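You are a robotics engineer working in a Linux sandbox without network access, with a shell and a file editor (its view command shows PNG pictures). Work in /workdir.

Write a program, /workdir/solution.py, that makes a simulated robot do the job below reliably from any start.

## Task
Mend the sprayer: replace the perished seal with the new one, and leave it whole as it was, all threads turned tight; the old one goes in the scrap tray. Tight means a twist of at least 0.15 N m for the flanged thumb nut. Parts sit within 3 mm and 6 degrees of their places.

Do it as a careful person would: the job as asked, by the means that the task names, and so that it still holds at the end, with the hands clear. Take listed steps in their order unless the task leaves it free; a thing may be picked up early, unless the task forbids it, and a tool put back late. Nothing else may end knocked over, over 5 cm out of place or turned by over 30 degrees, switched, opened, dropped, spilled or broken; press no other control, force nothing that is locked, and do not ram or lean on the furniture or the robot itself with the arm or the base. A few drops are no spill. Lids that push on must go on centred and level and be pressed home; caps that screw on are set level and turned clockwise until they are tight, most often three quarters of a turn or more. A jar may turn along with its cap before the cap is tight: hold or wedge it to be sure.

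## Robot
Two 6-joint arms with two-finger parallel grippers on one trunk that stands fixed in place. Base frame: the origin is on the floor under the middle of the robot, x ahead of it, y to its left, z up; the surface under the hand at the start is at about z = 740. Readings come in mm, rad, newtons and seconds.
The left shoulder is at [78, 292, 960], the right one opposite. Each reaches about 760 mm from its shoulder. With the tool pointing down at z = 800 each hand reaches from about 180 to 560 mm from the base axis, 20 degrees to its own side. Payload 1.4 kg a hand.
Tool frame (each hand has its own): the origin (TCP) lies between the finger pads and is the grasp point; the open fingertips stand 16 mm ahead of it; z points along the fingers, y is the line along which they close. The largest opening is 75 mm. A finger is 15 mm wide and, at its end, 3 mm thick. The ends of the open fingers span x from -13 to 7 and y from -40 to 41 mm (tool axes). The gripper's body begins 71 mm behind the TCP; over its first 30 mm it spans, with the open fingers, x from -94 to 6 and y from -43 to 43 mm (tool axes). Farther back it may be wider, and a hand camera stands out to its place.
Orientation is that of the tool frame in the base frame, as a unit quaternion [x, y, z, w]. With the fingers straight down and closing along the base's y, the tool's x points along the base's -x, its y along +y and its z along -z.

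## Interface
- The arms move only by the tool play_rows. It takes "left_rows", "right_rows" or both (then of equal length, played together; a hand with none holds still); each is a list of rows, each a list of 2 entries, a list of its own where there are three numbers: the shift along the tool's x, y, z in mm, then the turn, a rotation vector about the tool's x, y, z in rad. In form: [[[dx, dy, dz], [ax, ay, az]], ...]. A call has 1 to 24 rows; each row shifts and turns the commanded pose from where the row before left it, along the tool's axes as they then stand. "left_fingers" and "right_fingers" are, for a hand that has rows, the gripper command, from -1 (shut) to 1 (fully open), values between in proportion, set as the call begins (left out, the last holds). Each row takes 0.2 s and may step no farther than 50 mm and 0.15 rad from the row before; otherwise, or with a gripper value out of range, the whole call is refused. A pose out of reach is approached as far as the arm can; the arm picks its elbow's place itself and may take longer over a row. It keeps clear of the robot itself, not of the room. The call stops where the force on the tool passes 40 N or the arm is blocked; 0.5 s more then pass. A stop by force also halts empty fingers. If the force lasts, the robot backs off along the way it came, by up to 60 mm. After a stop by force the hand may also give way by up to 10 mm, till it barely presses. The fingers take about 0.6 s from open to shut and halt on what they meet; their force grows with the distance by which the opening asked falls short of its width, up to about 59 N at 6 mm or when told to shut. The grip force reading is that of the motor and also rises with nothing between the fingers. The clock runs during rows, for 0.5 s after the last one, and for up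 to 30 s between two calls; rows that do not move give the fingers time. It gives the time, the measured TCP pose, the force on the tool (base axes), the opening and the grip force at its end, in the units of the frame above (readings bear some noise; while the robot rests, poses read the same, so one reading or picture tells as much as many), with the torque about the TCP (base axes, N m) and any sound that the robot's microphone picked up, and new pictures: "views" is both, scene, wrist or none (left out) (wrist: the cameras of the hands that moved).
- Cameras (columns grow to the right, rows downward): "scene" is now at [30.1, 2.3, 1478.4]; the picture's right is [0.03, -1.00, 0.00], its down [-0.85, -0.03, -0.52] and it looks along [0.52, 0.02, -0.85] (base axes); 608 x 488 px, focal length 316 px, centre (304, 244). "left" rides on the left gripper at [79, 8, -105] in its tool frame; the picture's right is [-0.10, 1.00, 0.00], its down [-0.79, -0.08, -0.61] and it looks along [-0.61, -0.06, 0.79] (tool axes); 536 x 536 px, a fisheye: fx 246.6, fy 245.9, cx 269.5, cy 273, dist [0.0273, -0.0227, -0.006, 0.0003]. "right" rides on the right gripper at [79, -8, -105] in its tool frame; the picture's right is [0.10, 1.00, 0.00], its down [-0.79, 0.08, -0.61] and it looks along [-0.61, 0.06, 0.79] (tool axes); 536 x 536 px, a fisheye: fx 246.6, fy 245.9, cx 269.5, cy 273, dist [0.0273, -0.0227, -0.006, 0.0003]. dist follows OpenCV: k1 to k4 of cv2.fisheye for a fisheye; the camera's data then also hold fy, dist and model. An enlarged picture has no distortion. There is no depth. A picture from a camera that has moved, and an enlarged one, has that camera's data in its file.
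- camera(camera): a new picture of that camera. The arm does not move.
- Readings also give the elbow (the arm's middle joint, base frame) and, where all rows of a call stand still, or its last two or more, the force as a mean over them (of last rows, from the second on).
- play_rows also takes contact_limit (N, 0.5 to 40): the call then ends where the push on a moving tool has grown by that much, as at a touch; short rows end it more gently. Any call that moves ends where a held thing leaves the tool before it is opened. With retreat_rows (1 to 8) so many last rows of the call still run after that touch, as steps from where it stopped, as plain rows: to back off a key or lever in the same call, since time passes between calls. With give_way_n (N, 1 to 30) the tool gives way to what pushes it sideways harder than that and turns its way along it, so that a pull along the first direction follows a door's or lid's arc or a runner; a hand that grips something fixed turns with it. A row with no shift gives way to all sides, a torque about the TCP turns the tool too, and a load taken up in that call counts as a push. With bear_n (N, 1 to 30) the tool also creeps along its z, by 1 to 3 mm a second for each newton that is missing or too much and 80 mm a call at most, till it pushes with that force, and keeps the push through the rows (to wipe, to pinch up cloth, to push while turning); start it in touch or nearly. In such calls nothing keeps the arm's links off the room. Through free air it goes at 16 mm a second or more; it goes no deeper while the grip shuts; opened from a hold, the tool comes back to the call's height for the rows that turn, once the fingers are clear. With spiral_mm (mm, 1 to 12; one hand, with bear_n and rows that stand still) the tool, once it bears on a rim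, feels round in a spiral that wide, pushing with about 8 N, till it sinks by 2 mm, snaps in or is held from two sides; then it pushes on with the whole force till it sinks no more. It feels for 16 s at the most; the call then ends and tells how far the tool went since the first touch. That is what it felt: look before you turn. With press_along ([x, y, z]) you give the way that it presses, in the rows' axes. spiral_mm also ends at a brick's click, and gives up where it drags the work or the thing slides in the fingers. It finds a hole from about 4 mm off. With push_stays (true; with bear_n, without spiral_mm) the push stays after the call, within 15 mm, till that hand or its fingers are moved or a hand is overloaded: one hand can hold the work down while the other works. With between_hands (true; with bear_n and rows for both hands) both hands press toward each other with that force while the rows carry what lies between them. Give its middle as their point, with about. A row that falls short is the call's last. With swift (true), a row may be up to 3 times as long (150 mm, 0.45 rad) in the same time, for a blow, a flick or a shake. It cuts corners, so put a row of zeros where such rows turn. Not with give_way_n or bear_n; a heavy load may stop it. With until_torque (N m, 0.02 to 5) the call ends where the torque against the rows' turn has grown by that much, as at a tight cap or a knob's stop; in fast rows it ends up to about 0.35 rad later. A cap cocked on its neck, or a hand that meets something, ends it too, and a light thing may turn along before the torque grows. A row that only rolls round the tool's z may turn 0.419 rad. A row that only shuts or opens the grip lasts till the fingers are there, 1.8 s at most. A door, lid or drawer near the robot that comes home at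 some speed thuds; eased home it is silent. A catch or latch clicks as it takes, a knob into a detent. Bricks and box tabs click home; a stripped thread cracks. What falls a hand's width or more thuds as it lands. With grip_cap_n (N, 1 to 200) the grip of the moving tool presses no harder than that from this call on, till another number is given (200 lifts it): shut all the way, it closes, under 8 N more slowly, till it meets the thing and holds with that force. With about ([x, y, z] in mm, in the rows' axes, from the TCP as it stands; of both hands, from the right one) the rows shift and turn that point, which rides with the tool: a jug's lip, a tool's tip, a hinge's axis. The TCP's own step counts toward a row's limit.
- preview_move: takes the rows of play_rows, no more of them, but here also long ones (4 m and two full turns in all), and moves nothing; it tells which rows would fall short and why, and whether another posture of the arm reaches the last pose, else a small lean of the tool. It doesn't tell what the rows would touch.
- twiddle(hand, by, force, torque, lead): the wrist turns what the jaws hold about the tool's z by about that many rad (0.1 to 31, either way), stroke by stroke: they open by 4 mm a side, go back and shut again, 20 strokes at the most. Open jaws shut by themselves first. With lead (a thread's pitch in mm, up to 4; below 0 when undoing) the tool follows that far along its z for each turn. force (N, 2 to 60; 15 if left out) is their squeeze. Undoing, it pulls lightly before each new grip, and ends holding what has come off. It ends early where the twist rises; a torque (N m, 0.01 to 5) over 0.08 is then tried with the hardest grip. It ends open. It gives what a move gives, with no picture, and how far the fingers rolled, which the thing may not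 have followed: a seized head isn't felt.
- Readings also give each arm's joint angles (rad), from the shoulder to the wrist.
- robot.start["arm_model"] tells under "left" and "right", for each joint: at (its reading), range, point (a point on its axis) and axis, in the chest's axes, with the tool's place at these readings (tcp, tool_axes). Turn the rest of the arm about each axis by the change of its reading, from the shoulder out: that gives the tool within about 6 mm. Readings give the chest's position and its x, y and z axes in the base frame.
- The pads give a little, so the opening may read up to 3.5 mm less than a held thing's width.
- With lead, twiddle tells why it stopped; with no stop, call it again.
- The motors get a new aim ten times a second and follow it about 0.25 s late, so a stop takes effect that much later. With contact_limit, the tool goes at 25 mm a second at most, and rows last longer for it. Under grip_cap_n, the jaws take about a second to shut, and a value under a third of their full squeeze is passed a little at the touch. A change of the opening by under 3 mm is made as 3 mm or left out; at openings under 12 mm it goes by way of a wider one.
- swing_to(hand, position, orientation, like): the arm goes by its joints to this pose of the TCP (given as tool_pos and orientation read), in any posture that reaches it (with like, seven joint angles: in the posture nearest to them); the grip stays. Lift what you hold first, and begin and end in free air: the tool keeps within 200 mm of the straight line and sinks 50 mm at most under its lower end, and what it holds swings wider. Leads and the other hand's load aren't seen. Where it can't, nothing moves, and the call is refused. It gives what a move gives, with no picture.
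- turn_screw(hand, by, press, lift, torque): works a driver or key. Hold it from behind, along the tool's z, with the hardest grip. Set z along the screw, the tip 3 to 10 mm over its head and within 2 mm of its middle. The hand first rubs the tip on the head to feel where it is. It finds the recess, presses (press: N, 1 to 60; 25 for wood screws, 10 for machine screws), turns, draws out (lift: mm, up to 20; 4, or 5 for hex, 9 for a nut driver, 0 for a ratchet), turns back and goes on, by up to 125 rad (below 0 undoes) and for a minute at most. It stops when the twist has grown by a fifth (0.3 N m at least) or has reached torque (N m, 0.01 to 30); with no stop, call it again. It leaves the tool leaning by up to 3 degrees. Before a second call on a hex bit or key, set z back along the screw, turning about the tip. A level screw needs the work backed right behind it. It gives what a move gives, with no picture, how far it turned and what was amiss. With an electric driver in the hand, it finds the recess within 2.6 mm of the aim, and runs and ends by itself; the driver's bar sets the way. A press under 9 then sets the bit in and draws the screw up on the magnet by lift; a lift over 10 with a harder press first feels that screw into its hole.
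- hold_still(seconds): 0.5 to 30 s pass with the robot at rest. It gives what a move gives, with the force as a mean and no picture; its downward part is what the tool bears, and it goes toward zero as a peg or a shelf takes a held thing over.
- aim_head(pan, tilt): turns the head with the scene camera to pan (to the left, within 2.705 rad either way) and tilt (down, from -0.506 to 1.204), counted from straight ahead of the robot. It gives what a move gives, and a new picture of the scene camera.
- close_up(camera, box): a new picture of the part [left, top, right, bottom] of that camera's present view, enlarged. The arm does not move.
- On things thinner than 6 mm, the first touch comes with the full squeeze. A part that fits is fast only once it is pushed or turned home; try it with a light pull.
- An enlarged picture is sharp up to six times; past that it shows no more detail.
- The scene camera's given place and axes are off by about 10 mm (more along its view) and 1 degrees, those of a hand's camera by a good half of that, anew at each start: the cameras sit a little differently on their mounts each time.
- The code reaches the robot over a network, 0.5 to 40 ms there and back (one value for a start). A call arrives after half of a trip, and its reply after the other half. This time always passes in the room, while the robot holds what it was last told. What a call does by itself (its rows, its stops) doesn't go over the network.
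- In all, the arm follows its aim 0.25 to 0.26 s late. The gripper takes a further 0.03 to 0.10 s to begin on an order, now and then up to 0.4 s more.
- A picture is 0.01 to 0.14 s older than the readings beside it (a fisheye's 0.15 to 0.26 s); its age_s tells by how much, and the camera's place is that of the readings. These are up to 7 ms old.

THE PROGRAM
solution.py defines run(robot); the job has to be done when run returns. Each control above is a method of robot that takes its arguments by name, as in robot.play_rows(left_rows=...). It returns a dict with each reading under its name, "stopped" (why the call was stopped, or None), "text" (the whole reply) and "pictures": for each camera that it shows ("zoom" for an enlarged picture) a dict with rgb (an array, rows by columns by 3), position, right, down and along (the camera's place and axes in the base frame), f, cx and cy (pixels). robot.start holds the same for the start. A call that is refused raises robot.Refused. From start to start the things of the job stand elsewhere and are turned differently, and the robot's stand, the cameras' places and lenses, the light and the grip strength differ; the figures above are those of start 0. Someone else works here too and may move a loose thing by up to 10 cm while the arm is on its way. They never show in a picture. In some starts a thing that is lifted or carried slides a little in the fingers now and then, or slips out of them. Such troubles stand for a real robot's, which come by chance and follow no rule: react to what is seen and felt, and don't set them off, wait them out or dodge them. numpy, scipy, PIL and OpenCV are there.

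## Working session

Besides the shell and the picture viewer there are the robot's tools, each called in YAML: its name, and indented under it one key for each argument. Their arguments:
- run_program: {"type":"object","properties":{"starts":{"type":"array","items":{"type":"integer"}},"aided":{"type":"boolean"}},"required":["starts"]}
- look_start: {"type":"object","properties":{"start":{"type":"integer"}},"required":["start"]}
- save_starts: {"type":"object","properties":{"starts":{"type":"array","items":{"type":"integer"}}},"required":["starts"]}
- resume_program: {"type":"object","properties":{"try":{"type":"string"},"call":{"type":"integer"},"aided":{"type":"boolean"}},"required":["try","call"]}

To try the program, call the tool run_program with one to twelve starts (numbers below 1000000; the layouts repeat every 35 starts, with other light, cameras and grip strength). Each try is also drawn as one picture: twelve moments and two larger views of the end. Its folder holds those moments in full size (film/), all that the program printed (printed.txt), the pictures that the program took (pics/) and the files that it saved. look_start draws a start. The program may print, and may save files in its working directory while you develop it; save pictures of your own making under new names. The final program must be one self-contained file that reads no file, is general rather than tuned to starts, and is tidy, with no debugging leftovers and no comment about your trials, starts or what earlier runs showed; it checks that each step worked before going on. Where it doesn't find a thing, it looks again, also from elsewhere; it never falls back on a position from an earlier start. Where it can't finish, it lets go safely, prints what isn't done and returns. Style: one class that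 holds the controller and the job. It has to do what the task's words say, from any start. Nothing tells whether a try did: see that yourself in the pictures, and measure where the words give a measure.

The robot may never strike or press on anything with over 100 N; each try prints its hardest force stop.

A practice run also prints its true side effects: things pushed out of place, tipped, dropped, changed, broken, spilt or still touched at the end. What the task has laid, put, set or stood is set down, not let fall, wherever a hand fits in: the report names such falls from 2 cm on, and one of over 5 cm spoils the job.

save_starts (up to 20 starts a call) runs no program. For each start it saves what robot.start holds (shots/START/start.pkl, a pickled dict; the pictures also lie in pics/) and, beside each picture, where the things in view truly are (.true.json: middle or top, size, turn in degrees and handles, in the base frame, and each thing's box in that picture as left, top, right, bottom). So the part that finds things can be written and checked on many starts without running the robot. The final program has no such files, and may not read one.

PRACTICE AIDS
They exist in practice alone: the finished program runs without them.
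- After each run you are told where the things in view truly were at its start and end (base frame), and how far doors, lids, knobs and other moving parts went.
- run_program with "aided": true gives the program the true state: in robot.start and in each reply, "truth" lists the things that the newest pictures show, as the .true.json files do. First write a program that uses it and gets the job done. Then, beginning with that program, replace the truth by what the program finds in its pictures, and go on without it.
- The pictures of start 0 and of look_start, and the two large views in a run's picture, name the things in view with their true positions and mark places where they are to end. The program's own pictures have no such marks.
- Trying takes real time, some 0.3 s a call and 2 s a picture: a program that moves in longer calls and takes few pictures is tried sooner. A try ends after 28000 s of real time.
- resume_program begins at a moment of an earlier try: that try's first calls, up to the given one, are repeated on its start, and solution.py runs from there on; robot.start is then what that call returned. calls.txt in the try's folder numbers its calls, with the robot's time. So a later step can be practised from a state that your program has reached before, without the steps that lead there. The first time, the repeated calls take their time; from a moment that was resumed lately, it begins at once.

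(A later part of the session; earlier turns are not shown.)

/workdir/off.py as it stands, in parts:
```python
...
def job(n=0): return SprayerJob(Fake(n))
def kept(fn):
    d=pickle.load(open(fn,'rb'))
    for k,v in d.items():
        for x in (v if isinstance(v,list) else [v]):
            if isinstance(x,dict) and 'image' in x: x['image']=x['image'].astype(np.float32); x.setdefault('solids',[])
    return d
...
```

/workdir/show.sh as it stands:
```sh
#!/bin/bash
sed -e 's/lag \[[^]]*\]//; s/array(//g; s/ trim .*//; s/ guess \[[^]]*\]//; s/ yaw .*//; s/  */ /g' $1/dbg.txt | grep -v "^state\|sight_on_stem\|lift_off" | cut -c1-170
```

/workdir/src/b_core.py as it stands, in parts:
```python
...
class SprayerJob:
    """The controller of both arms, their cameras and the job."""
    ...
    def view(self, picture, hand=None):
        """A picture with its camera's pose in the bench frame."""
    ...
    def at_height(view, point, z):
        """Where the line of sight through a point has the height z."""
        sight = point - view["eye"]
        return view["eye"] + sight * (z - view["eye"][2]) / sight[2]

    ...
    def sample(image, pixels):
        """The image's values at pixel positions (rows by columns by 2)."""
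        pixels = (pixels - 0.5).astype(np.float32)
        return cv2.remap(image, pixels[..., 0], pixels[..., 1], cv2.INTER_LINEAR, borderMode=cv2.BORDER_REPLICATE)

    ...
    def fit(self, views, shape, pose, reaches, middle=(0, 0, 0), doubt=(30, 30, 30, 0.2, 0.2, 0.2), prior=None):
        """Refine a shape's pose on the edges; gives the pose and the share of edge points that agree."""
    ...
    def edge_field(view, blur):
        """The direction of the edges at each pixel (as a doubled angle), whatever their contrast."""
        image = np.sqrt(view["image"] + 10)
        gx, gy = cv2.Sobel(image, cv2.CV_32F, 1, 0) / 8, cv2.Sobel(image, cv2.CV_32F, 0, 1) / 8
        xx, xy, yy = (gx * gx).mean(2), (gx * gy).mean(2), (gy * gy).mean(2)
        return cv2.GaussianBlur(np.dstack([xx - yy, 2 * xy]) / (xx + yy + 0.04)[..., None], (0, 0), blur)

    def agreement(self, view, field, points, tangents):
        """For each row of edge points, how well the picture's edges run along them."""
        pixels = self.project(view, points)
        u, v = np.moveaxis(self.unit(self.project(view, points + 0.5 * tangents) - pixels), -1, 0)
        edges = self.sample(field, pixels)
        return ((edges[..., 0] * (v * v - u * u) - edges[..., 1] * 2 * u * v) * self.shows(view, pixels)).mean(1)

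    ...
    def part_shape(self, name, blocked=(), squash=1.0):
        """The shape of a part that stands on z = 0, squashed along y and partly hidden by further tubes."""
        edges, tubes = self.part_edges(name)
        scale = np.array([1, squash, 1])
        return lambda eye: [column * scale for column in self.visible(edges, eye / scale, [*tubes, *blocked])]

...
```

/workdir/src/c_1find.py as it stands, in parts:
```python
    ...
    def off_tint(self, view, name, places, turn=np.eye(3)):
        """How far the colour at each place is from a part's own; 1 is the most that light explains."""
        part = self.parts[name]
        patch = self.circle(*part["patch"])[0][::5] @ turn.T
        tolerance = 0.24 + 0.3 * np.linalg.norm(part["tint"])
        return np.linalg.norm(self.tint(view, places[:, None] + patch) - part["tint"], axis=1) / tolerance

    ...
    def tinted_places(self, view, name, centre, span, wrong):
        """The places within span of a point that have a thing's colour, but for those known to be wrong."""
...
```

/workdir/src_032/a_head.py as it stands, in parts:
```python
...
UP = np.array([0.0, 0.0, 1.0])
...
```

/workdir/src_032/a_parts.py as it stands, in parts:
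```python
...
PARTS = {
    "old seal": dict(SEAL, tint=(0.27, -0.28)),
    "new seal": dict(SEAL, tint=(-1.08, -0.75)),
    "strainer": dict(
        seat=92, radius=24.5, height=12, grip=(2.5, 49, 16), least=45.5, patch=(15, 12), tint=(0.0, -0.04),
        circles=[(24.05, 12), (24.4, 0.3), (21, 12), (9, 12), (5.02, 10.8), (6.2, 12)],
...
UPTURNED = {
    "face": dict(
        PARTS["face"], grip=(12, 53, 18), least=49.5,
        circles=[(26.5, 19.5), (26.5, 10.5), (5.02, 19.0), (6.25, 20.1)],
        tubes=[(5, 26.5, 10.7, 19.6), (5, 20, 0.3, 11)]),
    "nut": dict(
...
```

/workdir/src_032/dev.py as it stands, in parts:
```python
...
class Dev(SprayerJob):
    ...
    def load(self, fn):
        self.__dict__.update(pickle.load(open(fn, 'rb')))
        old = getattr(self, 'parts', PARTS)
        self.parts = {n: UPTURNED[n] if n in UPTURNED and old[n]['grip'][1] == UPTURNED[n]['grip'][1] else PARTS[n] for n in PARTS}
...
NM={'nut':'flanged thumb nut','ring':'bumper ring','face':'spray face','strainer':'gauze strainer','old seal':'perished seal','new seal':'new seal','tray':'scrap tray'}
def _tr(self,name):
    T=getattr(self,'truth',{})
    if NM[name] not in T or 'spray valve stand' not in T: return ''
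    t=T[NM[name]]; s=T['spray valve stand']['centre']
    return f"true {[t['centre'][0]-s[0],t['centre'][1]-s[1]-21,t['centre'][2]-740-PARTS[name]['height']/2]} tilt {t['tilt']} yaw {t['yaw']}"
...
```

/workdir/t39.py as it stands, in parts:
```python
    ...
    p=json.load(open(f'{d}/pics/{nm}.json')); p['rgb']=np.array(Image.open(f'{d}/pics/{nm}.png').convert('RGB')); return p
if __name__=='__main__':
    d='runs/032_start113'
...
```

```bash
cd /workdir; for d in runs/034_*; do echo == $d; grep -a "FORCED\|located\|turn_over\|Traceback\|take_lying.*False\|set_down.*False\|thread_on -> False" $d/dbg.txt | grep -av "^state" | sed 's/  */ /g' | cut -c1-190; done
```

```text
== runs/034_start117
[202-207 t382.0] set_down left [-150.0, -230.0, 0.0] -1.63 -> False
FORCED DROP nut at [-105.85 -96.49 81.57] call 502
 located False [-106.78 -94.79 4. ] true [-105.0, -92.0, 0.0] tilt 0 yaw -95.0
== runs/034_start118
FORCED DROP nut at [-44.59 -77.47 160.32] call 156
 located False [-142.78 -110.88 4. ] true [-143.0, -110.0, 0.0] tilt 0 yaw -72.0
FORCED DROP ring at [ -61.7 -176.59 109.44] call 182
 located False [ -50.07 -195.43 4. ] true [-46.0, -190.0, 0.0] tilt 0 yaw -127.0
FORCED DROP old seal at [-179.25 235.63 224.1 ] call 265
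 located False [-124.47 215.75 4. ] true [-123.0, 208.0, 8.0] tilt 0 yaw -81.0
[271-271 t417.8] take_lying right old seal 0.25 -> False
== runs/034_start119
FORCED DROP ring at [ 0.97 1.19 155.39] call 152
 located True [0. 0. 0.] true [-1.0, 0.0, 114.0] tilt 0 yaw -89.0
FORCED DROP face at [-113.57 -225.53 62.45] call 392
 located False [-114.57 -220.81 4. ] true [-110.0, -222.0, 0.0] tilt 0 yaw -179.0
FORCED DROP ring at [ -9.54 51.88 157.88] call 460
 located False [-5.65 54.02 4. ] true [-8.0, 54.0, 15.0] tilt 0 yaw -113.0
Traceback (most recent call last):
== runs/034_start120
FORCED DROP nut at [-101.62 -87.98 158.51] call 124
 located False [-100.37 -90.55 4. ] true [-100.0, -91.0, 0.0] tilt 0 yaw -174.0
FORCED DROP ring at [-19.89 -33.59 162.65] call 150
 located False [-145.51 -45.72 4. ] true [-143.0, -45.0, 0.0] tilt 0 yaw 172.0
FORCED DROP strainer at [-161.86 -241.23 106.88] call 202
 located False [-170.38 -230.48 4. ] true [-156.0, -242.0, 104.0] tilt 2 yaw -74.0
== runs/034_start121
FORCED DROP nut at [ -79.09 -168.64 144.98] call 137
 located False [ -87.33 -157.59 4. ] true [-89.0, -149.0, 0.0] tilt 180 yaw -162.0
FORCED DROP face at [-108.9 8.79 152.73] call 189
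 located False [-109.53 11.39 4. ] true [-107.0, 11.0, 0.0] tilt 0 yaw -127.0
[476-504 t679.6] turn_over left -> None
== runs/034_start122
FORCED DROP ring at [-117.66 -239.2 114.4 ] call 164
Traceback (most recent call last):
Traceback (most recent call last):
== runs/034_start123
FORCED DROP nut at [ -1.24 0.67 153.16] call 132
Traceback (most recent call last):
Traceback (most recent call last):
== runs/034_start124
FORCED DROP strainer at [-141.03 -170.39 136.02] call 342
 located False [-131.31 -150.66 4. ] true [-133.0, -150.0, 0.0] tilt 0 yaw -137.0
FORCED DROP face at [ 17.75 35.66 153.91] call 407
 located False [ 11.56 -24.35 4. ] true [41.0, 110.0, 8.0] tilt 18 yaw -4.0
[421-453 t662.1] take_lying left face 0.18 -> False
[453-453 t662.1] take_lying left face 0.3 -> False
[453-453 t662.1] take_lying right face 0.3 -> False
[453-453 t662.1] take_lying left face 0.0 -> False
[453-453 t662.1] take_lying right face 0.0 -> False
[453-453 t662.1] take_lying left face 0.55 -> False
FORCED DROP nut at [ -95.14 -119.68 55.85] call 676
 located False [ -94.92 -116.26 4. ] true [-95.0, -116.0, 0.0] tilt 0 yaw -95.0
== runs/034_start125
FORCED DROP old seal at [-109.51 1.8 154.98] call 258
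 located False [-115.33 -12.07 4. ] true [-114.0, -15.0, 0.0] tilt 0 yaw -140.0
FORCED DROP old seal at [-119.79 -16.73 104.06] call 299
 located False [-117.96 -16.39 4. ] true [-117.0, -16.0, 0.0] tilt 0 yaw -141.0
FORCED DROP old seal at [ -51.16 -318.68 58.3 ] call 328
 located False [ -52.04 -318.39 4. ] true [-47.0, -318.0, 4.0] tilt 0 yaw 149.0
== runs/034_start126
FORCED DROP old seal at [-159.41 121.09 107.51] call 267
 located False [-123.29 115.13 4. ] true [-125.0, 113.0, 8.0] tilt 157 yaw -131.0
[274-274 t445.8] take_lying right old seal 0.25 -> False
FORCED DROP face at [ 80.56 134.66 135.87] call 460
 located False [ 77.4 134.43 4. ] true [79.0, 132.0, 0.0] tilt 0 yaw -58.0
== runs/034_start145
FORCED DROP nut at [-107.87 73.49 161.47] call 121
 located False [-113.56 69.73 4. ] true [-112.0, 68.0, 0.0] tilt 0 yaw -138.0
FORCED DROP old seal at [ -55.78 -269.64 124.28] call 229
 located False [ -54.3 -269.78 4. ] true [-54.0, -269.0, 4.0] tilt 0 yaw -125.0
FORCED DROP new seal at [-30.81 259.78 42.64] call 267
 located False [-32.9 261.38 4. ] true [-32.0, 261.0, 8.0] tilt 0 yaw 159.0
== runs/034_start148
FORCED DROP face at [-128.77 53.06 92.8 ] call 373
 located False [-121. 50.63 4. ] true [-121.0, 50.0, 0.0] tilt 0 yaw -56.0
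FORCED DROP face at [-71.03 78.25 154.83] call 397
 located False [-95.61 55.2 4. ] true [-97.0, 56.0, 0.0] tilt 0 yaw -38.0
FORCED DROP face at [-96.29 59.81 91.88] call 423
 located False [-96.18 60.49 4. ] true [-96.0, 59.0, 0.0] tilt 0 yaw -48.0
```

```bash
cd /workdir && ./show.sh runs/034_start119 | awk '/call 460/{f=1} f{print}' | head -50; ./show.sh runs/034_start124 | awk '/call 407/{f=1} f{print} /mount_part face -> True/{if(f)exit}' | head -70;  ./show.sh runs/034_start117 | grep -B3 -A3 "set_down.*False"
```

```text
FORCED DROP ring at [ -9.54 51.88 157.88] call 460
 SOUND 461 ['heard: thud']
[463 t591.5] LOCATE ring l [ -3.23 3.63 180.75] F [-0.9, 0.3, -0.1] T [-0.01, 0.01, 0.0] w 74.9 0.0
 true [-8.0, 54.0, 15.0] tilt 0
 [467] fit ring q0.32 None true [-8.0, 54.0, 15.0] tilt 0
 [467] stand l True n1 q0.78 [ 0.59 1.42 0.54 -0.01 0.02 0.05]
[468-468 t592.6] spot . ring [-0.88, 2.8, 4.0] . -> [-5.7, 54.0, 4.0]
 located False [-5.65 54.02 4. ] true [-8.0, 54.0, 15.0] tilt 0
choose left 0.18 [-2.15 1.05] -0.55 stem [381.83 115.75 740. ]
 [473] fit ring q0.96 ([-8.56, 53.76, 14.38]), [-0.12, 0.03])) true [-8.0, 54.0, 15.0] tilt 0
 [485] fit ring q0.94 ([-8.18, 54.33, 14.74]), [-0.2 , -0.22])) true [-8.0, 54.0, 15.0] tilt 0
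 [496] fit ring q0.94 ([-7.56, 54.72, 14.74]), [-0.26, -0.15])) true [-8.0, 54.0, 15.0] tilt 0
 [507] fit ring q0.95 ([-7.39, 54.77, 14.61]), [-0.4 , -0.04])) true [-8.0, 54.0, 15.0] tilt 0
 [518] fit ring q0.95 ([-7.31, 54.56, 14.61]), [-0.32, -0.13])) true [-8.0, 54.0, 15.0] tilt 0
choose left 0.18 [-2.15 1.05] -0.55 stem [381.83 115.75 740. ]
 [529] fit ring q0.96 ([-6.92, 54.85, 14.66]), [-0.38, -0.18])) true [-8.0, 54.0, 15.0] tilt 0
 [540] fit ring q0.95 ([-6.57, 54.94, 14.92]), [-0.38, -0.25])) true [-8.0, 54.0, 15.0] tilt 0
 [551] fit ring q0.94 ([-6.84, 54.8 , 14.48]), [-0.36, -0.13])) true [-8.0, 54.0, 15.0] tilt 0
 [562] fit ring q0.95 ([-6.76, 54.79, 14.51]), [-0.27, -0.24])) true [-8.0, 54.0, 15.0] tilt 0
 [573] fit ring q0.96 ([-6.59, 54.86, 14.68]), [-0.29, -0.25])) true [-8.0, 54.0, 15.0] tilt 0
choose left 0.18 [-2.15 1.05] -0.55 stem [381.83 115.75 740. ]
 [584] fit ring q0.95 ([-6.66, 55.05, 14.85]), [-0.38, -0.22])) true [-8.0, 54.0, 15.0] tilt 0
 [595] fit ring q0.95 ([-6.48, 55.07, 14.65]), [-0.36, -0.2 ])) true [-8.0, 54.0, 15.0] tilt 0
 [606] fit ring q0.95 ([-6.66, 54.99, 14.87]), [-0.33, -0.14])) true [-8.0, 54.0, 15.0] tilt 0
 [617] fit ring q0.95 ([-6.62, 55.29, 14.67]), [-0.09, -0.36])) true [-9.0, 54.0, 15.0] tilt 0
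 [628] fit ring q0.95 ([-6.18, 55.23, 14.75]), [-0.33, -0.26])) true [-9.0, 54.0, 15.0] tilt 0
Traceback (most recent call last):
 File "solution.py", line 1487, in mend
 self.persist(*steps[0][:2])
 ~~~~~~~~~~~~^^^^^^^^^^^^^^^
 File "solution.py", line 1454, in persist
 if step(name):
 ~~~~^^^^^^
 File "solution.py", line 1560, in g
 t=time.process_time(); n=self.n; r=f(self,*a,**k)
 ~^^^^^^^^^^^^^
 File "solution.py", line 1443, in mount_part
 self.fetch(name, self.hand, self.lean)
 ~~~~~~~~~~^^^^^^^^^^^^^^^^^^^^^^^^^^^^
 File "solution.py", line 1560, in g
 t=time.process_time(); n=self.n; r=f(self,*a,**k)
 ~^^^^^^^^^^^^^
 File "solution.py", line 1204, in fetch
 way = next((way for way in ways if self.take_lying(way[0], name, way[1])), None)
 File "solution.py", line 1204, in <genexpr>
 way = next((way for way in ways if self.take_lying(way[0], name, way[1])), None)
 ~~~~~~~~~~~~~~~^^^^^^^^^^^^^^^^^^^^^^
 File "solution.py", line 1560, in g
 t=time.process_time(); n=self.n; r=f(self,*a,**k)
 ~^^^^^^^^^^^^^
FORCED DROP face at [ 17.75 35.66 153.91] call 407
 SOUND 408 ['heard: thud']
[410 t611.1] LOCATE face l [ -0.91 1.93 186.18] F [0.7, -0.9, 0.5] T [-0.04, -0.01, 0.0] w 57.4 0.0
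 true [41.0, 110.0, 8.0] tilt 18
 [414] fit face q0.49 None true [41.0, 110.0, 8.0] tilt 18
 [414] stand l True n25 q0.90 [-0.02 0.64 0.73 0.02 0.01 0. ]
[415-415 t612.4] spot . face [1.59, 0.06, 4.0] . -> None
[420-420 t631.1] spot . face [60.0, 80.0, 4.0] . . -> None
[421-421 t631.1] spot . face [60.0, -80.0, 4.0] . . -> [11.6, -24.4, 4.0]
[415-421 t631.1] search face [1.59, 0.06, 4.0] -> [11.6, -24.4, 4.0]
 located False [ 11.56 -24.35 4. ] true [41.0, 110.0, 8.0] tilt 18
choose left 0.18 [-2.18 0.92] -0.68 stem [419.19 -0.51 740. ]
 [428] fit face q0.40 None true [41.0, 110.0, 8.0] tilt 18
 [428] fit face UP q0.45 None true [41.0, 110.0, 8.0] tilt 18
 [428] fit face q0.48 None true [41.0, 110.0, 8.0] tilt 18
 [428] fit face UP q0.48 None true [41.0, 110.0, 8.0] tilt 18
[428-428 t641.1] spot . face [11.56, -24.35, 4.0] . . -> None
[433-433 t652.6] spot . face [60.0, -80.0, 4.0] . . -> None
[434-434 t652.6] spot . face [60.0, 80.0, 4.0] . . -> None
[435-435 t652.6] spot . face [-100.0, -80.0, 4.0] . . -> None
[436-436 t652.6] spot . face [-100.0, 80.0, 4.0] . . -> None
[437-437 t652.6] spot . face [-164.73, -80.0, 4.0] . . -> None
[438-438 t652.6] spot . face [-164.73, 80.0, 4.0] . . -> None
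[439-439 t652.6] spot . face [60.0, -240.0, 4.0] . . -> None
[440-440 t652.6] spot . face [-100.0, -240.0, 4.0] . . -> None
[441-441 t652.6] spot . face [60.0, 240.0, 4.0] . . -> None
[442-442 t652.6] spot . face [-164.73, -240.0, 4.0] . . -> None
[443-443 t652.6] spot . face [-100.0, 240.0, 4.0] . . -> None
[444-444 t652.6] spot . face [-164.73, 240.0, 4.0] . . -> None
[445-445 t652.6] spot . face [60.0, -400.0, 4.0] . . -> None
[446-446 t652.6] spot . face [-100.0, -400.0, 4.0] . . -> None
[447-447 t652.6] spot . face [-164.73, -400.0, 4.0] . . -> None
[448-448 t652.6] spot . face [60.0, 400.0, 4.0] . . -> None
[449-449 t652.6] spot . face [-100.0, 400.0, 4.0] . . -> None
[450-450 t652.6] spot . face [-164.73, 400.0, 4.0] . . -> None
[453-453 t662.1] spot . face [60.0, -80.0, 4.0] . . -> [166.8, -21.5, 4.0]
[428-453 t662.1] search face [11.56, -24.35, 4.0] . -> [166.8, -21.5, 4.0]
[421-453 t662.1] take_lying left face 0.18 -> False
[453-453 t662.1] take_lying left face 0.3 -> False
[453-453 t662.1] take_lying right face 0.3 -> False
[453-453 t662.1] take_lying left face 0.0 -> False
[453-453 t662.1] take_lying right face 0.0 -> False
[453-453 t662.1] take_lying left face 0.55 -> False
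 [459] fit face q0.26 None true [41.0, 110.0, 8.0] tilt 18
 [459] fit face UP q0.38 None true [41.0, 110.0, 8.0] tilt 18
 [459] fit face q0.34 None true [41.0, 110.0, 8.0] tilt 18
 [459] fit face UP q0.43 None true [41.0, 110.0, 8.0] tilt 18
[459-459 t669.6] spot . face [166.8, -21.55, 4.0] . . -> None
[464-464 t680.4] spot . face [60.0, -80.0, 4.0] . . -> [11.5, -24.5, 4.0]
[459-464 t680.4] search face [166.8, -21.55, 4.0] . -> [11.5, -24.5, 4.0]
 [470] fit face q0.16 None true [41.0, 110.0, 8.0] tilt 18
 [470] fit face UP q0.16 None true [41.0, 110.0, 8.0] tilt 18
 [470] fit face q0.22 None true [41.0, 110.0, 8.0] tilt 18
 [470] fit face UP q0.23 None true [41.0, 110.0, 8.0] tilt 18
[470-470 t687.8] spot . face [11.48, -24.51, 4.0] . . -> None
[475-475 t699.6] spot . face [60.0, -80.0, 4.0] . . -> None
[476-476 t699.6] spot . face [60.0, 80.0, 4.0] . . -> None
[477-477 t699.6] spot . face [-100.0, -80.0, 4.0] . . -> None
[478-478 t699.6] spot . face [-100.0, 80.0, 4.0] . . -> None
[479-479 t699.6] spot . face [-164.73, -80.0, 4.0] . . -> None
[480-480 t699.6] spot . face [-164.73, 80.0, 4.0] . . -> None
[481-481 t699.6] spot . face [60.0, -240.0, 4.0] . . -> None
[482-482 t699.6] spot . face [-100.0, -240.0, 4.0] . . -> None
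[483-483 t699.6] spot . face [60.0, 240.0, 4.0] . . -> None
[484-484 t699.6] spot . face [-164.73, -240.0, 4.0] . . -> None
[485-485 t699.6] spot . face [-100.0, 240.0, 4.0] . . -> None
[486-486 t699.6] spot . face [-164.73, 240.0, 4.0] . . -> None
[487-487 t699.6] spot . face [60.0, -400.0, 4.0] . . -> None
[488-488 t699.6] spot . face [-100.0, -400.0, 4.0] . . -> None
[489-489 t699.6] spot . face [-164.73, -400.0, 4.0] . . -> None
[196 t369.3] fingers 0 16 l [ -1.4 1. 110.43] F [-0.6, 0.7, 0.0] T [-0.02, 0.01, 0.0] w 48.1 15.0
 [199] fit strainer q0.93 ([ -2.24, 0.56, 153.61]), [ 0.04, -0.23])) true [-2.0, 2.0, 152.0] tilt 0
[204-206 t380.7] lower left . . -> 15.9
[202-207 t382.0] set_down left [-150.0, -230.0, 0.0] -1.63 -> False
[211-215 t390.9] lower left . . -> 6.4
[209-217 t393.6] set_down left [-170.0, -230.0, 0.0] -1.21 -> True
 [219] fit strainer q0.86 ([-168.47, -229.42, 8.94]), [-0.26, 0.78])) true [-165.0, -224.0, 0.0] tilt 0
```

```bash
cd /workdir && ls runs/034_start119/k | awk -F_ '$1>460' | head -5 | tr '\n' ' '; ls runs/034_start123/k | awk -F_ '$1>130' | head -3 | tr '\n' ' '; ls runs/034_start122/pics | awk -F_ '$1>163' | grep png | head -8 | tr '\n' ' '; ls runs/034_start1{19,22,23,24}/*drop.pkl
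```

```text
0467_obs.pkl 0473_obs.pkl 0485_obs.pkl 0496_obs.pkl 0507_obs.pkl 0139_obs.pkl 0179_obs.pkl 0183_obs.pkl 171_left.png 172_zoom.png 176_left.png 177_zoom.png 188_left.png 189_zoom.png 190_left.png 200_scene.png runs/034_start119/st0151_drop.pkl
runs/034_start119/st0391_drop.pkl
runs/034_start119/st0459_drop.pkl
runs/034_start122/st0163_drop.pkl
runs/034_start123/st0131_drop.pkl
runs/034_start124/st0341_drop.pkl
runs/034_start124/st0406_drop.pkl
runs/034_start124/st0675_drop.pkl
```

```bash
cd /workdir && python3 - <<'E'
import pickle,numpy as np,cv2
def k(f,i): return cv2.resize(np.clip(pickle.load(open(f,'rb'))['views'][i]['image'].astype(np.float32),0,255).astype(np.uint8),(500,500))[...,::-1]
def p(f): return cv2.resize(cv2.imread(f),(500,500))
a=[k('runs/034_start119/k/0473_obs.pkl',0),k('runs/034_start123/k/0139_obs.pkl',1),p('runs/034_start122/pics/171_left.png')]
cv2.imwrite('/tmp/a.png',np.hstack(a))
E
./show.sh runs/034_start124 | awk '/489-489/{f=1} f{print} /mount_part face -> True/{if(f)exit}' | head -40; grep -a END runs/034_start12[23]/dbg.txt | grep -a "ring\|nut"
```

```text
[489-489 t699.6] spot . face [-164.73, -400.0, 4.0] . . -> None
[490-490 t699.6] spot . face [60.0, 400.0, 4.0] . . -> None
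[491-491 t699.6] spot . face [-100.0, 400.0, 4.0] . . -> None
[492-492 t699.6] spot . face [-164.73, 400.0, 4.0] . . -> None
[495-495 t709.9] spot . face [60.0, -80.0, 4.0] . . -> None
[500-500 t719.6] spot . face [60.0, 80.0, 4.0] . . -> None
[503-503 t723.5] spot . face [-100.0, -80.0, 4.0] . . -> None
[506-506 t726.9] spot . face [-100.0, 80.0, 4.0] . . -> None
[509-509 t730.4] spot . face [-164.73, -80.0, 4.0] . . -> None
[512-512 t734.0] spot . face [-164.73, 80.0, 4.0] . . -> None
[517-517 t742.3] spot . face [60.0, -240.0, 4.0] . . -> None
[520-520 t745.3] spot . face [-100.0, -240.0, 4.0] . . -> None
[525-525 t752.6] spot . face [60.0, 240.0, 4.0] . . -> None
[530-530 t759.5] spot . face [-164.73, -240.0, 4.0] . . -> None
[535-535 t766.3] spot . face [-100.0, 240.0, 4.0] . . -> None
[538-538 t768.7] spot . face [-164.73, 240.0, 4.0] . . -> None
[543-543 t774.9] spot . face [60.0, -400.0, 4.0] . . -> None
[546-546 t777.9] spot . face [-100.0, -400.0, 4.0] . . -> None
[549-549 t780.4] spot . face [-164.73, -400.0, 4.0] . . -> None
[554-554 t786.1] spot . face [60.0, 400.0, 4.0] . . -> None
[557-557 t789.2] spot . face [-100.0, 400.0, 4.0] . . -> None
[560-560 t791.9] spot . face [-164.73, 400.0, 4.0] . . -> None
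choose left 0.18 [-2.18 0.92] -0.68 stem [419.19 -0.51 740. ]
 [567] fit face q0.39 None true [41.0, 110.0, 8.0] tilt 18
 [567] fit face UP q0.42 None true [41.0, 110.0, 8.0] tilt 18
 [567] fit face q0.43 None true [41.0, 110.0, 8.0] tilt 18
 [567] fit face UP q0.44 None true [41.0, 110.0, 8.0] tilt 18
[567-567 t802.2] spot . face [11.48, -24.51, 4.0] . . -> [39.8, 107.2, 4.0]
 [574] fit face q0.42 None true [41.0, 110.0, 8.0] tilt 18
 [574] fit face UP q0.43 None true [41.0, 110.0, 8.0] tilt 18
 [574] fit face q0.82 ([ 41.1 , 106.99, 7.65]), [ 0.08, 17.92])) true [41.0, 110.0, 8.0] tilt 18
 [581] fit face q0.41 None true [41.0, 110.0, 8.0] tilt 18
 [581] fit face UP q0.32 None true [41.0, 110.0, 8.0] tilt 18
 [581] fit face q0.85 ([ 42.19, 107.51, 7.37]), [ 0.29, 17.32])) true [41.0, 110.0, 8.0] tilt 18
 STOPPED 588 play_rows stopped in row 1 (left hand): the held thing left the tool; the commanded pose is now the measured one
[589 t837.8] fingers 0 18 l [ 40.6 111.64 35.35] F [-0.9, -0.7, 0.4] T [-0.01, -0.01, 0.0] w 38.0 14.7
 [592] fit face q0.88 ([ 44.71, 114.03, 21.1 ]), [-0.04, -0.15])) true [43.0, 114.0, 21.0] tilt 0
[560-592 t839.5] take_lying left face 0.18 -> True
[560-592 t839.5] fetch face left 0.18 -> None
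 [596] fit face q0.87 ([ 3.19, -0.33, 156.78]), [-0.2, -0. ])) true [2.0, 0.0, 156.0] tilt 0
runs/034_start122/dbg.txt:END nut true [-102.0, -87.0, 0.0] tilt 0 yaw -20.0
runs/034_start122/dbg.txt:END ring true [-105.0, -246.0, 23.0] tilt 90 yaw -33.0
runs/034_start123/dbg.txt:END nut true [-11.0, 6.0, 134.0] tilt 32 yaw -82.0
runs/034_start123/dbg.txt:END ring true [0.0, 0.0, 114.0] tilt 0 yaw -90.0
```

View /tmp/a.png

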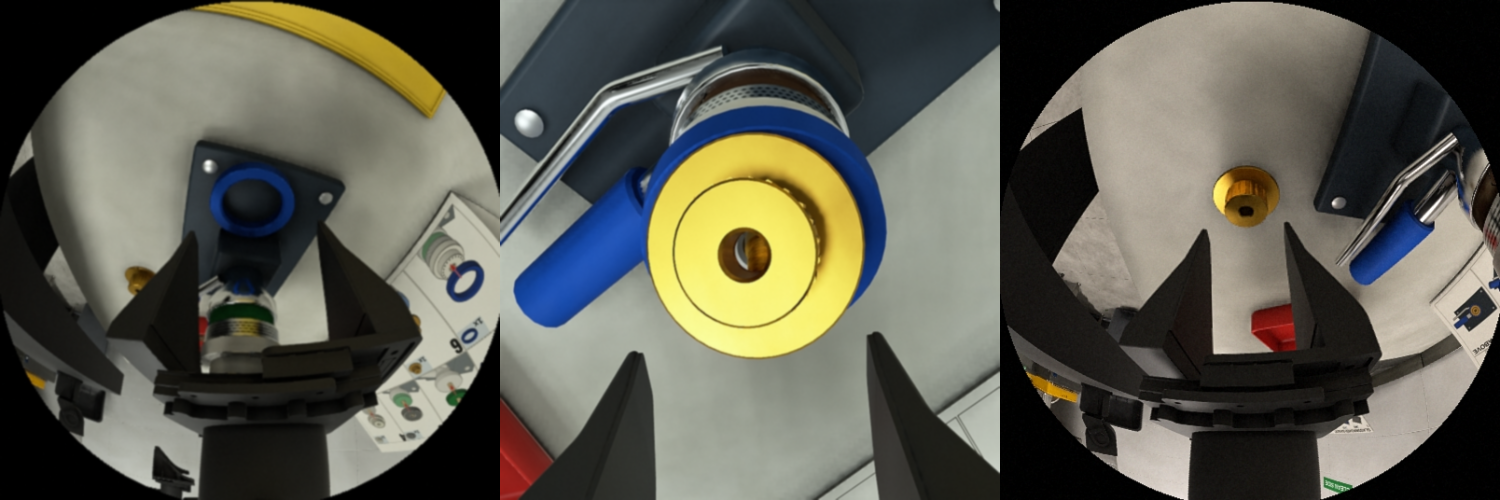

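```bash
cd /workdir && cat > t40.py <<'E'
from off import *
from t39 import pic
import random,re
def cands(j,view,name,centre,span,tilt,reaches):
    shape, places = j.part_shape(name), j.tinted_places(view, name, centre, span, ())
    if not len(places): return []
    field = j.edge_field(view, max(1.0, 1.8 * view["f"][0] / np.linalg.norm(centre - view["eye"])))
    points, tangents = (column[::1 + len(column) // 120] for column in shape(view["eye"] - np.median(places, 0)))
    merit, fits = j.agreement(view, field, places[:, None] + points, tangents), []
    for _ in range(3):
        best = places[merit.argmax()]; r=[]
        for t,re_ in zip(tilt,reaches):
            pose, share = SprayerJob.fit(j,[view], shape, j.pose(at=best), re_, j.parts[name]['height']/2*UP, doubt=(30,30,10,t,t,.2))
            ok=abs(pose[2, 3] - centre[2]) < 10 + 0.06 * view["eye"][2]
            at=j.at_height(view, pose[:3, 3], centre[2])
            ok=ok and j.off_tint(view,name,at[None])[0]<1
            r.append((share*ok,np.degrees(np.arccos(min(1,pose[2,2])))))
        fits.append((best,r))
        merit[np.linalg.norm(places - best, axis=1) < 12] = -1
    return fits
TI=(0.02,0.15,0.15); RE=((4,3,2,1.5,1),(4,3,2,1.5,1),(5,4,4,3,3,2,2,1.5,1))
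if __name__=='__main__':
    j=job(); random.seed(1); out=[]
    fs=random.sample(glob.glob('runs/034_*/k/*.pkl'),70)+[f'runs/034_start124/k/{n:04d}_obs.pkl' for n in (414,428,459,470,567,574)]
    for f in fs:
        d=kept(f); v=d['views'][0]; T=d['truth']
        if 'spray valve stand' not in T: continue
        s=np.array(T['spray valve stand']['centre'])+[0,21,0]; c=np.r_[d['tool'][:2,3],4]
        for name in ('face','strainer','ring','nut','old seal'):
            if NM[name] not in T: continue
            t=T[NM[name]]; tp=np.array(t['centre'])-[s[0],s[1],740]; j.lying={k:p for k,p in d['lying'].items()}
            for up in (0,1)[:1+(name in UPTURNED)]:
                j.parts[name]=UPTURNED[name] if up else PARTS[name]
                for at,r in cands(j,v,name,c,140,TI,RE):
                    out.append((f,name,up,np.linalg.norm(at[:2]-tp[:2]) if tp[2]<35 else 999,t['tilt'],at,r,np.linalg.norm(at-v['eye'])))
            j.parts[name]=PARTS[name]
    pickle.dump(out,open('/tmp/c.pkl','wb'))
E
time python3 t40.py; cat > /tmp/r.py <<'E'
import pickle,numpy as np
np.set_printoptions(precision=2,suppress=True,linewidth=200)
o=pickle.load(open('/tmp/c.pkl','rb'))
for k in range(3):
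    tp=np.sort([x[6][k][0] for x in o if x[3]<9 and not x[2]]); fp=np.sort([x[6][k][0] for x in o if x[3]>35])
    print(k,len(tp),'TP',tp[:40],'\n  FP',len(fp),fp[-15:])
for x in o:
    if (x[3]>35 and max(r[0] for r in x[6])>.55) or (x[3]<14 and 5<x[4]<175): print(x[0][9:],x[1:5],x[5],np.array(x[6]).ravel(),int(x[7]))
E
python3 /tmp/r.py
```

```text
0 89 TP [0.   0.   0.   0.   0.   0.   0.   0.   0.29 0.38 0.39 0.4  0.42 0.43 0.45 0.45 0.46 0.49 0.5  0.64 0.65 0.67 0.69 0.7  0.71 0.71 0.72 0.73 0.73 0.74 0.74 0.75 0.76 0.76 0.77 0.79 0.79 0.8  0.8
 0.8 ] 
  FP 1172 [0.59 0.59 0.6  0.61 0.61 0.61 0.62 0.62 0.65 0.67 0.68 0.69 0.75 0.84 0.91]
1 89 TP [0.   0.   0.   0.   0.   0.28 0.3  0.3  0.33 0.38 0.4  0.4  0.42 0.51 0.59 0.6  0.63 0.64 0.65 0.66 0.7  0.71 0.71 0.72 0.73 0.73 0.75 0.76 0.77 0.78 0.78 0.79 0.79 0.79 0.79 0.79 0.8  0.8  0.8
 0.8 ] 
  FP 1172 [0.62 0.62 0.62 0.64 0.64 0.65 0.65 0.66 0.66 0.7  0.7  0.71 0.84 0.85 0.91]
2 89 TP [0.   0.   0.   0.   0.   0.   0.   0.33 0.35 0.37 0.38 0.4  0.46 0.53 0.58 0.63 0.65 0.65 0.68 0.69 0.69 0.71 0.71 0.73 0.73 0.74 0.75 0.76 0.77 0.78 0.78 0.79 0.79 0.79 0.79 0.79 0.79 0.79 0.8
 0.8 ] 
  FP 1172 [0.62 0.62 0.62 0.63 0.64 0.64 0.67 0.69 0.69 0.7  0.71 0.71 0.83 0.86 0.91]
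start126/k/0470_obs.pkl ('face', 1, np.float64(150.97493128441718), 0) [213.92  64.25   4.  ] [0.58 0.13 0.54 8.9  0.55 6.26] 283
start126/k/0470_obs.pkl ('strainer', 0, np.float64(289.9772776932022), 0) [192.92  73.25   4.  ] [ 0.22  0.07  0.39  8.66  0.57 13.76] 263
start123/k/0029_obs.pkl ('nut', 1, 999, 0) [115.41 -45.07   4.  ] [0.56 0.5  0.66 7.23 0.67 7.3 ] 374
start121/k/0052_obs.pkl ('nut', 1, 999, 0) [-77.   -91.44   4.  ] [0.42 0.23 0.57 8.29 0.56 8.23] 345
start145/k/0426_obs.pkl ('face', 1, 999, 0) [120.97  60.35   4.  ] [ 0.44  0.09  0.55 12.35  0.58 15.29] 338
start145/k/0426_obs.pkl ('strainer', 0, 999, 0) [108.97  99.35   4.  ] [0.5  0.13 0.52 3.1  0.57 5.22] 347
start145/k/0426_obs.pkl ('nut', 0, np.float64(224.56443054322028), 0) [111.97  84.35   4.  ] [0.55 0.08 0.57 2.4  0.56 2.61] 342
start118/k/0313_obs.pkl ('face', 0, np.float64(84.5916031891884), 0) [ -35.38 -170.37    4.  ] [0.48 0.16 0.54 7.74 0.56 5.92] 387
start123/k/0126_obs.pkl ('nut', 0, 999, 0) [101.19 119.39   4.  ] [0.54 0.14 0.58 3.83 0.56 3.81] 363
start123/k/0126_obs.pkl ('nut', 1, 999, 0) [104.19 128.39   4.  ] [0.65 0.28 0.64 3.38 0.62 3.27] 370
start125/k/0399_obs.pkl ('face', 1, np.float64(295.90099442134397), 0) [ 138.24 -111.28    4.  ] [0.55 0.07 0.52 1.76 0.55 5.76] 381
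start125/k/0399_obs.pkl ('old seal', 0, np.float64(284.32252749391824), 0) [123.24 -90.28   4.  ] [0.56 0.18 0.61 3.19 0.62 3.51] 362
start121/k/0544_obs.pkl ('nut', 0, 999, 1) [ 106.21 -124.78    4.  ] [0.56 0.35 0.5  6.62 0.58 3.31] 371
start121/k/0544_obs.pkl ('nut', 1, 999, 1) [ 115.21 -130.78    4.  ] [0.59 0.31 0.62 3.35 0.61 3.74] 379
start121/k/0544_obs.pkl ('nut', 1, 999, 1) [ 100.21 -133.78    4.  ] [0.53 0.25 0.54 2.81 0.56 5.39] 374
start119/k/0265_obs.pkl ('face', 0, np.float64(201.20913949986186), 0) [ 24.19 -77.18   4.  ] [0.57 0.14 0.58 7.97 0.57 8.06] 245
start119/k/0265_obs.pkl ('face', 0, np.float64(194.46746755511015), 0) [ 27.19 -89.18   4.  ] [0.57 0.3  0.59 2.74 0.59 3.15] 255
start119/k/0265_obs.pkl ('face', 1, np.float64(200.0364176514246), 0) [ 15.19 -71.18   4.  ] [0.5  0.29 0.61 7.25 0.62 7.57] 237
start119/k/0265_obs.pkl ('face', 1, np.float64(198.97036540860998), 0) [ 24.19 -80.18   4.  ] [0.61 0.21 0.52 4.94 0.61 6.5 ] 247
start119/k/0344_obs.pkl ('face', 0, np.float64(198.64775594039548), 0) [ 29.67 -85.76   4.  ] [0.55 0.23 0.57 0.92 0.57 0.7 ] 249
start119/k/0344_obs.pkl ('face', 1, np.float64(203.44709097561798), 0) [ 23.67 -73.76   4.  ] [0.47 0.19 0.53 5.35 0.6  5.32] 237
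start119/k/0344_obs.pkl ('face', 1, np.float64(198.64775594039548), 0) [ 29.67 -85.76   4.  ] [0.47 0.31 0.56 5.4  0.64 8.56] 249
start119/k/0344_obs.pkl ('old seal', 0, np.float64(225.04206260279702), 0) [-108.33  -37.76    4.  ] [0.51 0.22 0.57 4.84 0.53 4.15] 170
start145/k/0287_obs.pkl ('nut', 0, np.float64(62.51219254569038), 0) [-119.14  130.1     4.  ] [0.34 0.11 0.57 9.09 0.38 4.43] 189
start145/k/0287_obs.pkl ('nut', 1, np.float64(54.062497876777364), 0) [-122.14  121.1     4.  ] [0.52 0.21 0.62 4.52 0.61 4.55] 196
start124/k/0029_obs.pkl ('nut', 1, 999, 0) [113.61 -51.     4.  ] [0.55 0.51 0.59 5.33 0.58 6.03] 365
start120/k/0272_obs.pkl ('old seal', 0, 999, 0) [-108.09   44.72    4.  ] [0.84 0.07 0.85 0.26 0.83 0.07] 158
start118/k/0578_obs.pkl ('old seal', 0, np.float64(243.2371220992417), 0) [127.15 -83.66   4.  ] [0.   0.09 0.56 6.74 0.55 7.12] 353
start124/k/0040_obs.pkl ('nut', 1, 999, 0) [-69.8  -77.43   4.  ] [ 0.41  0.2   0.57 14.42  0.56 13.76] 319
start124/k/0707_obs.pkl ('nut', 1, 999, 2) [ 118.23 -118.81    4.  ] [0.58 0.13 0.58 2.01 0.59 2.37] 357
start148/k/0432_obs.pkl ('face', 1, np.float64(167.44227079375617), 0) [ 42.82 -34.63   4.  ] [0.51 0.17 0.52 4.39 0.56 4.31] 254
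start148/k/0432_obs.pkl ('face', 1, np.float64(157.63634847234388), 0) [ 30.82 -34.63   4.  ] [0.61 0.38 0.59 2.95 0.62 3.87] 244
start148/k/0432_obs.pkl ('strainer', 0, 999, 0) [ 42.82 -40.63   4.  ] [0.54 0.22 0.54 1.55 0.57 4.72] 255
start148/k/0432_obs.pkl ('old seal', 0, np.float64(287.81592832086193), 0) [ 42.82 -40.63   4.  ] [0.62 0.21 0.57 2.76 0.6  1.96] 255
start148/k/0432_obs.pkl ('old seal', 0, np.float64(287.76997709481947), 0) [ 30.82 -37.63   4.  ] [0.55 0.15 0.53 2.47 0.47 6.26] 245
start117/k/0409_obs.pkl ('strainer', 0, 999, 0) [-111.52  -38.68    4.  ] [0.58 0.46 0.57 3.15 0.56 3.07] 172
start117/k/0409_obs.pkl ('old seal', 0, np.float64(227.4380340177475), 0) [-111.52  -38.68    4.  ] [0.48 0.11 0.55 3.32 0.55 4.28] 172
start119/k/0038_obs.pkl ('nut', 1, 999, 0) [54.56 89.67  4.  ] [0.42 0.23 0.56 9.27 0.51 5.5 ] 321
start124/k/0196_obs.pkl ('face', 1, np.float64(161.42453151537322), 0) [207.27  57.06   4.  ] [ 0.61  0.43  0.62  5.99  0.69 12.83] 286
start124/k/0196_obs.pkl ('old seal', 0, 999, 0) [183.27  66.06   4.  ] [0.51 0.2  0.66 7.1  0.62 6.97] 264
start124/k/0196_obs.pkl ('old seal', 0, 999, 0) [198.27  60.06   4.  ] [0.47 0.29 0.62 8.63 0.62 8.61] 278
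start125/k/0405_obs.pkl ('face', 0, np.float64(295.4603162327604), 0) [ 137.14 -103.13    4.  ] [ 0.5   0.26  0.56  9.18  0.52 12.05] 365
start125/k/0405_obs.pkl ('face', 1, np.float64(283.82672391677346), 0) [ 125.14 -100.13    4.  ] [0.58 0.55 0.64 3.32 0.54 4.9 ] 357
start125/k/0405_obs.pkl ('face', 1, np.float64(295.4603162327604), 0) [ 137.14 -103.13    4.  ] [0.75 0.25 0.7  4.54 0.71 4.73] 365
start125/k/0405_obs.pkl ('old seal', 0, np.float64(280.71070698403213), 0) [ 137.14 -106.13    4.  ] [0.68 0.76 0.71 2.61 0.69 2.67] 367
start125/k/0405_obs.pkl ('old seal', 0, np.float64(284.28868569078475), 0) [107.14 -79.13   4.  ] [0.6  0.09 0.59 6.16 0.61 6.76] 337
start125/k/0405_obs.pkl ('old seal', 0, np.float64(289.8748728400444), 0) [137.14 -94.13   4.  ] [0.55 0.24 0.56 5.08 0.58 4.81] 361
start121/k/0286_obs.pkl ('old seal', 0, np.float64(432.32553288724733), 0) [ 29.04 138.21   4.  ] [0.48 0.14 0.58 8.72 0.58 7.41] 253
start120/k/0239_obs.pkl ('strainer', 0, 999, 2) [ 10.83 -77.35   4.  ] [0.52 0.15 0.53 2.3  0.58 2.74] 277
start120/k/0239_obs.pkl ('old seal', 0, 999, 0) [-109.17   33.65    4.  ] [0.91 0.4  0.91 0.92 0.91 0.87] 171
start120/k/0239_obs.pkl ('old seal', 0, 999, 0) [ 10.83 -80.35   4.  ] [0.67 0.17 0.7  4.71 0.71 4.37] 279
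start145/k/0463_obs.pkl ('nut', 1, 999, 1) [127.72  52.95   4.  ] [0.51 0.19 0.61 8.05 0.64 9.19] 362
start124/k/0293_obs.pkl ('face', 1, np.float64(50.6600286975011), 0) [ 27.3  169.26   4.  ] [0.54 0.42 0.61 5.86 0.62 6.22] 261
start124/k/0293_obs.pkl ('old seal', 0, np.float64(469.07525476332574), 0) [ 45.3  169.26   4.  ] [0.62 0.26 0.59 1.16 0.6  1.32] 275
start121/k/0301_obs.pkl ('old seal', 0, np.float64(430.92007158348815), 0) [ 25.97 136.72   4.  ] [0.59 0.23 0.65 3.83 0.59 5.59] 272
start123/k/0187_obs.pkl ('nut', 0, 999, 32) [ 13.02 118.27   4.  ] [ 0.41  0.11  0.58 12.09  0.56 12.16] 369
start123/k/0187_obs.pkl ('nut', 1, 999, 32) [ 25.02 118.27   4.  ] [0.55 0.12 0.54 1.54 0.55 2.96] 370
start123/k/0187_obs.pkl ('nut', 1, 999, 32) [ 13.02 118.27   4.  ] [0.48 0.15 0.45 3.75 0.61 3.64] 369
start124/k/0414_obs.pkl ('face', 0, np.float64(3.5269740418120508), 18) [ 43.65 112.33   4.  ] [ 0.5   0.41  0.83 17.16  0.83 17.08] 272
start124/k/0414_obs.pkl ('face', 0, np.float64(9.37543973556065), 18) [ 31.65 109.33   4.  ] [ 0.35  0.18  0.42  6.46  0.54 14.37] 267
start124/k/0414_obs.pkl ('face', 1, np.float64(3.5269740418120508), 18) [ 43.65 112.33   4.  ] [0.45 0.1  0.5  7.87 0.47 1.9 ] 272
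start124/k/0414_obs.pkl ('face', 1, np.float64(9.37543973556065), 18) [ 31.65 109.33   4.  ] [0.42 0.09 0.42 2.02 0.57 9.05] 267
start124/k/0414_obs.pkl ('old seal', 0, np.float64(415.676700511374), 0) [ 46.65 115.33   4.  ] [ 0.52  0.15  0.84 17.31  0.86 17.28] 274
start124/k/0428_obs.pkl ('face', 0, np.float64(5.409296557364927), 18) [ 45.18 113.44   4.  ] [ 0.46  0.16  0.82 16.88  0.82 16.85] 201
start124/k/0428_obs.pkl ('face', 0, np.float64(8.232514500577706), 18) [ 33.18 107.44   4.  ] [0.39 0.05 0.38 4.51 0.38 4.06] 193
start124/k/0428_obs.pkl ('face', 1, np.float64(5.8535078685899915), 18) [ 39.18 104.44   4.  ] [0.49 0.27 0.54 4.95 0.55 5.23] 195
start124/k/0428_obs.pkl ('face', 1, np.float64(7.957297177263645), 18) [ 48.18 113.44   4.  ] [0.38 0.1  0.38 4.54 0.37 5.74] 203
start124/k/0428_obs.pkl ('old seal', 0, np.float64(417.3726939364132), 0) [ 51.18 116.44   4.  ] [ 0.43  0.14  0.51  6.7   0.7  16.16] 205
start124/k/0459_obs.pkl ('face', 0, np.float64(11.173002483812922), 18) [ 40.09 121.14   4.  ] [ 0.4   0.16  0.7  13.19  0.88 16.33] 263
start124/k/0459_obs.pkl ('face', 1, np.float64(4.39131812299098), 18) [ 43.09 106.14   4.  ] [0.37 0.53 0.49 7.01 0.52 7.64] 250
start124/k/0459_obs.pkl ('nut', 1, np.float64(359.91224554988315), 0) [244.09  10.14   4.  ] [ 0.48  0.43  0.47  7.51  0.55 11.82] 242
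start124/k/0459_obs.pkl ('nut', 1, np.float64(417.8477637376969), 0) [298.09  31.14   4.  ] [ 0.43  0.25  0.36  8.03  0.58 12.33] 291
start124/k/0459_obs.pkl ('old seal', 0, np.float64(357.0869270769328), 0) [ 310.09 -130.86    4.  ] [0.69 0.16 0.65 3.19 0.63 4.08] 270
start124/k/0470_obs.pkl ('nut', 1, np.float64(214.37476833257682), 0) [-84.2   98.19   4.  ] [ 0.25  0.07  0.55 11.01  0.54 11.16] 283
start124/k/0470_obs.pkl ('nut', 1, np.float64(223.19399793307102), 0) [-93.2  107.19   4.  ] [ 0.31  0.09  0.35  7.97  0.61 13.86] 293
start124/k/0567_obs.pkl ('face', 0, np.float64(5.028651073535606), 18) [ 45.66 111.89   4.  ] [ 0.45  0.15  0.79 16.58  0.79 16.55] 193
start124/k/0567_obs.pkl ('face', 1, np.float64(4.326785554380191), 18) [ 39.66 105.89   4.  ] [0.54 0.28 0.57 4.69 0.55 4.83] 188
start124/k/0574_obs.pkl ('face', 0, np.float64(0.7004599062626843), 18) [ 40.66 110.61   4.  ] [ 0.43  0.2   0.59  9.21  0.69 17.46] 166
start124/k/0574_obs.pkl ('face', 0, np.float64(12.886664106496339), 18) [ 43.66 122.61   4.  ] [ 0.37  0.08  0.4   5.    0.46 11.25] 160
start124/k/0574_obs.pkl ('face', 0, np.float64(12.202015587806237), 18) [ 52.66 113.61   4.  ] [0.27 0.14 0.28 3.3  0.33 7.58] 162
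start124/k/0574_obs.pkl ('face', 1, np.float64(0.7004599062626843), 18) [ 40.66 110.61   4.  ] [0.51 0.5  0.62 8.43 0.62 8.47] 166
real	3m37.555s
user	3m33.312s
sys	0m4.747s
```

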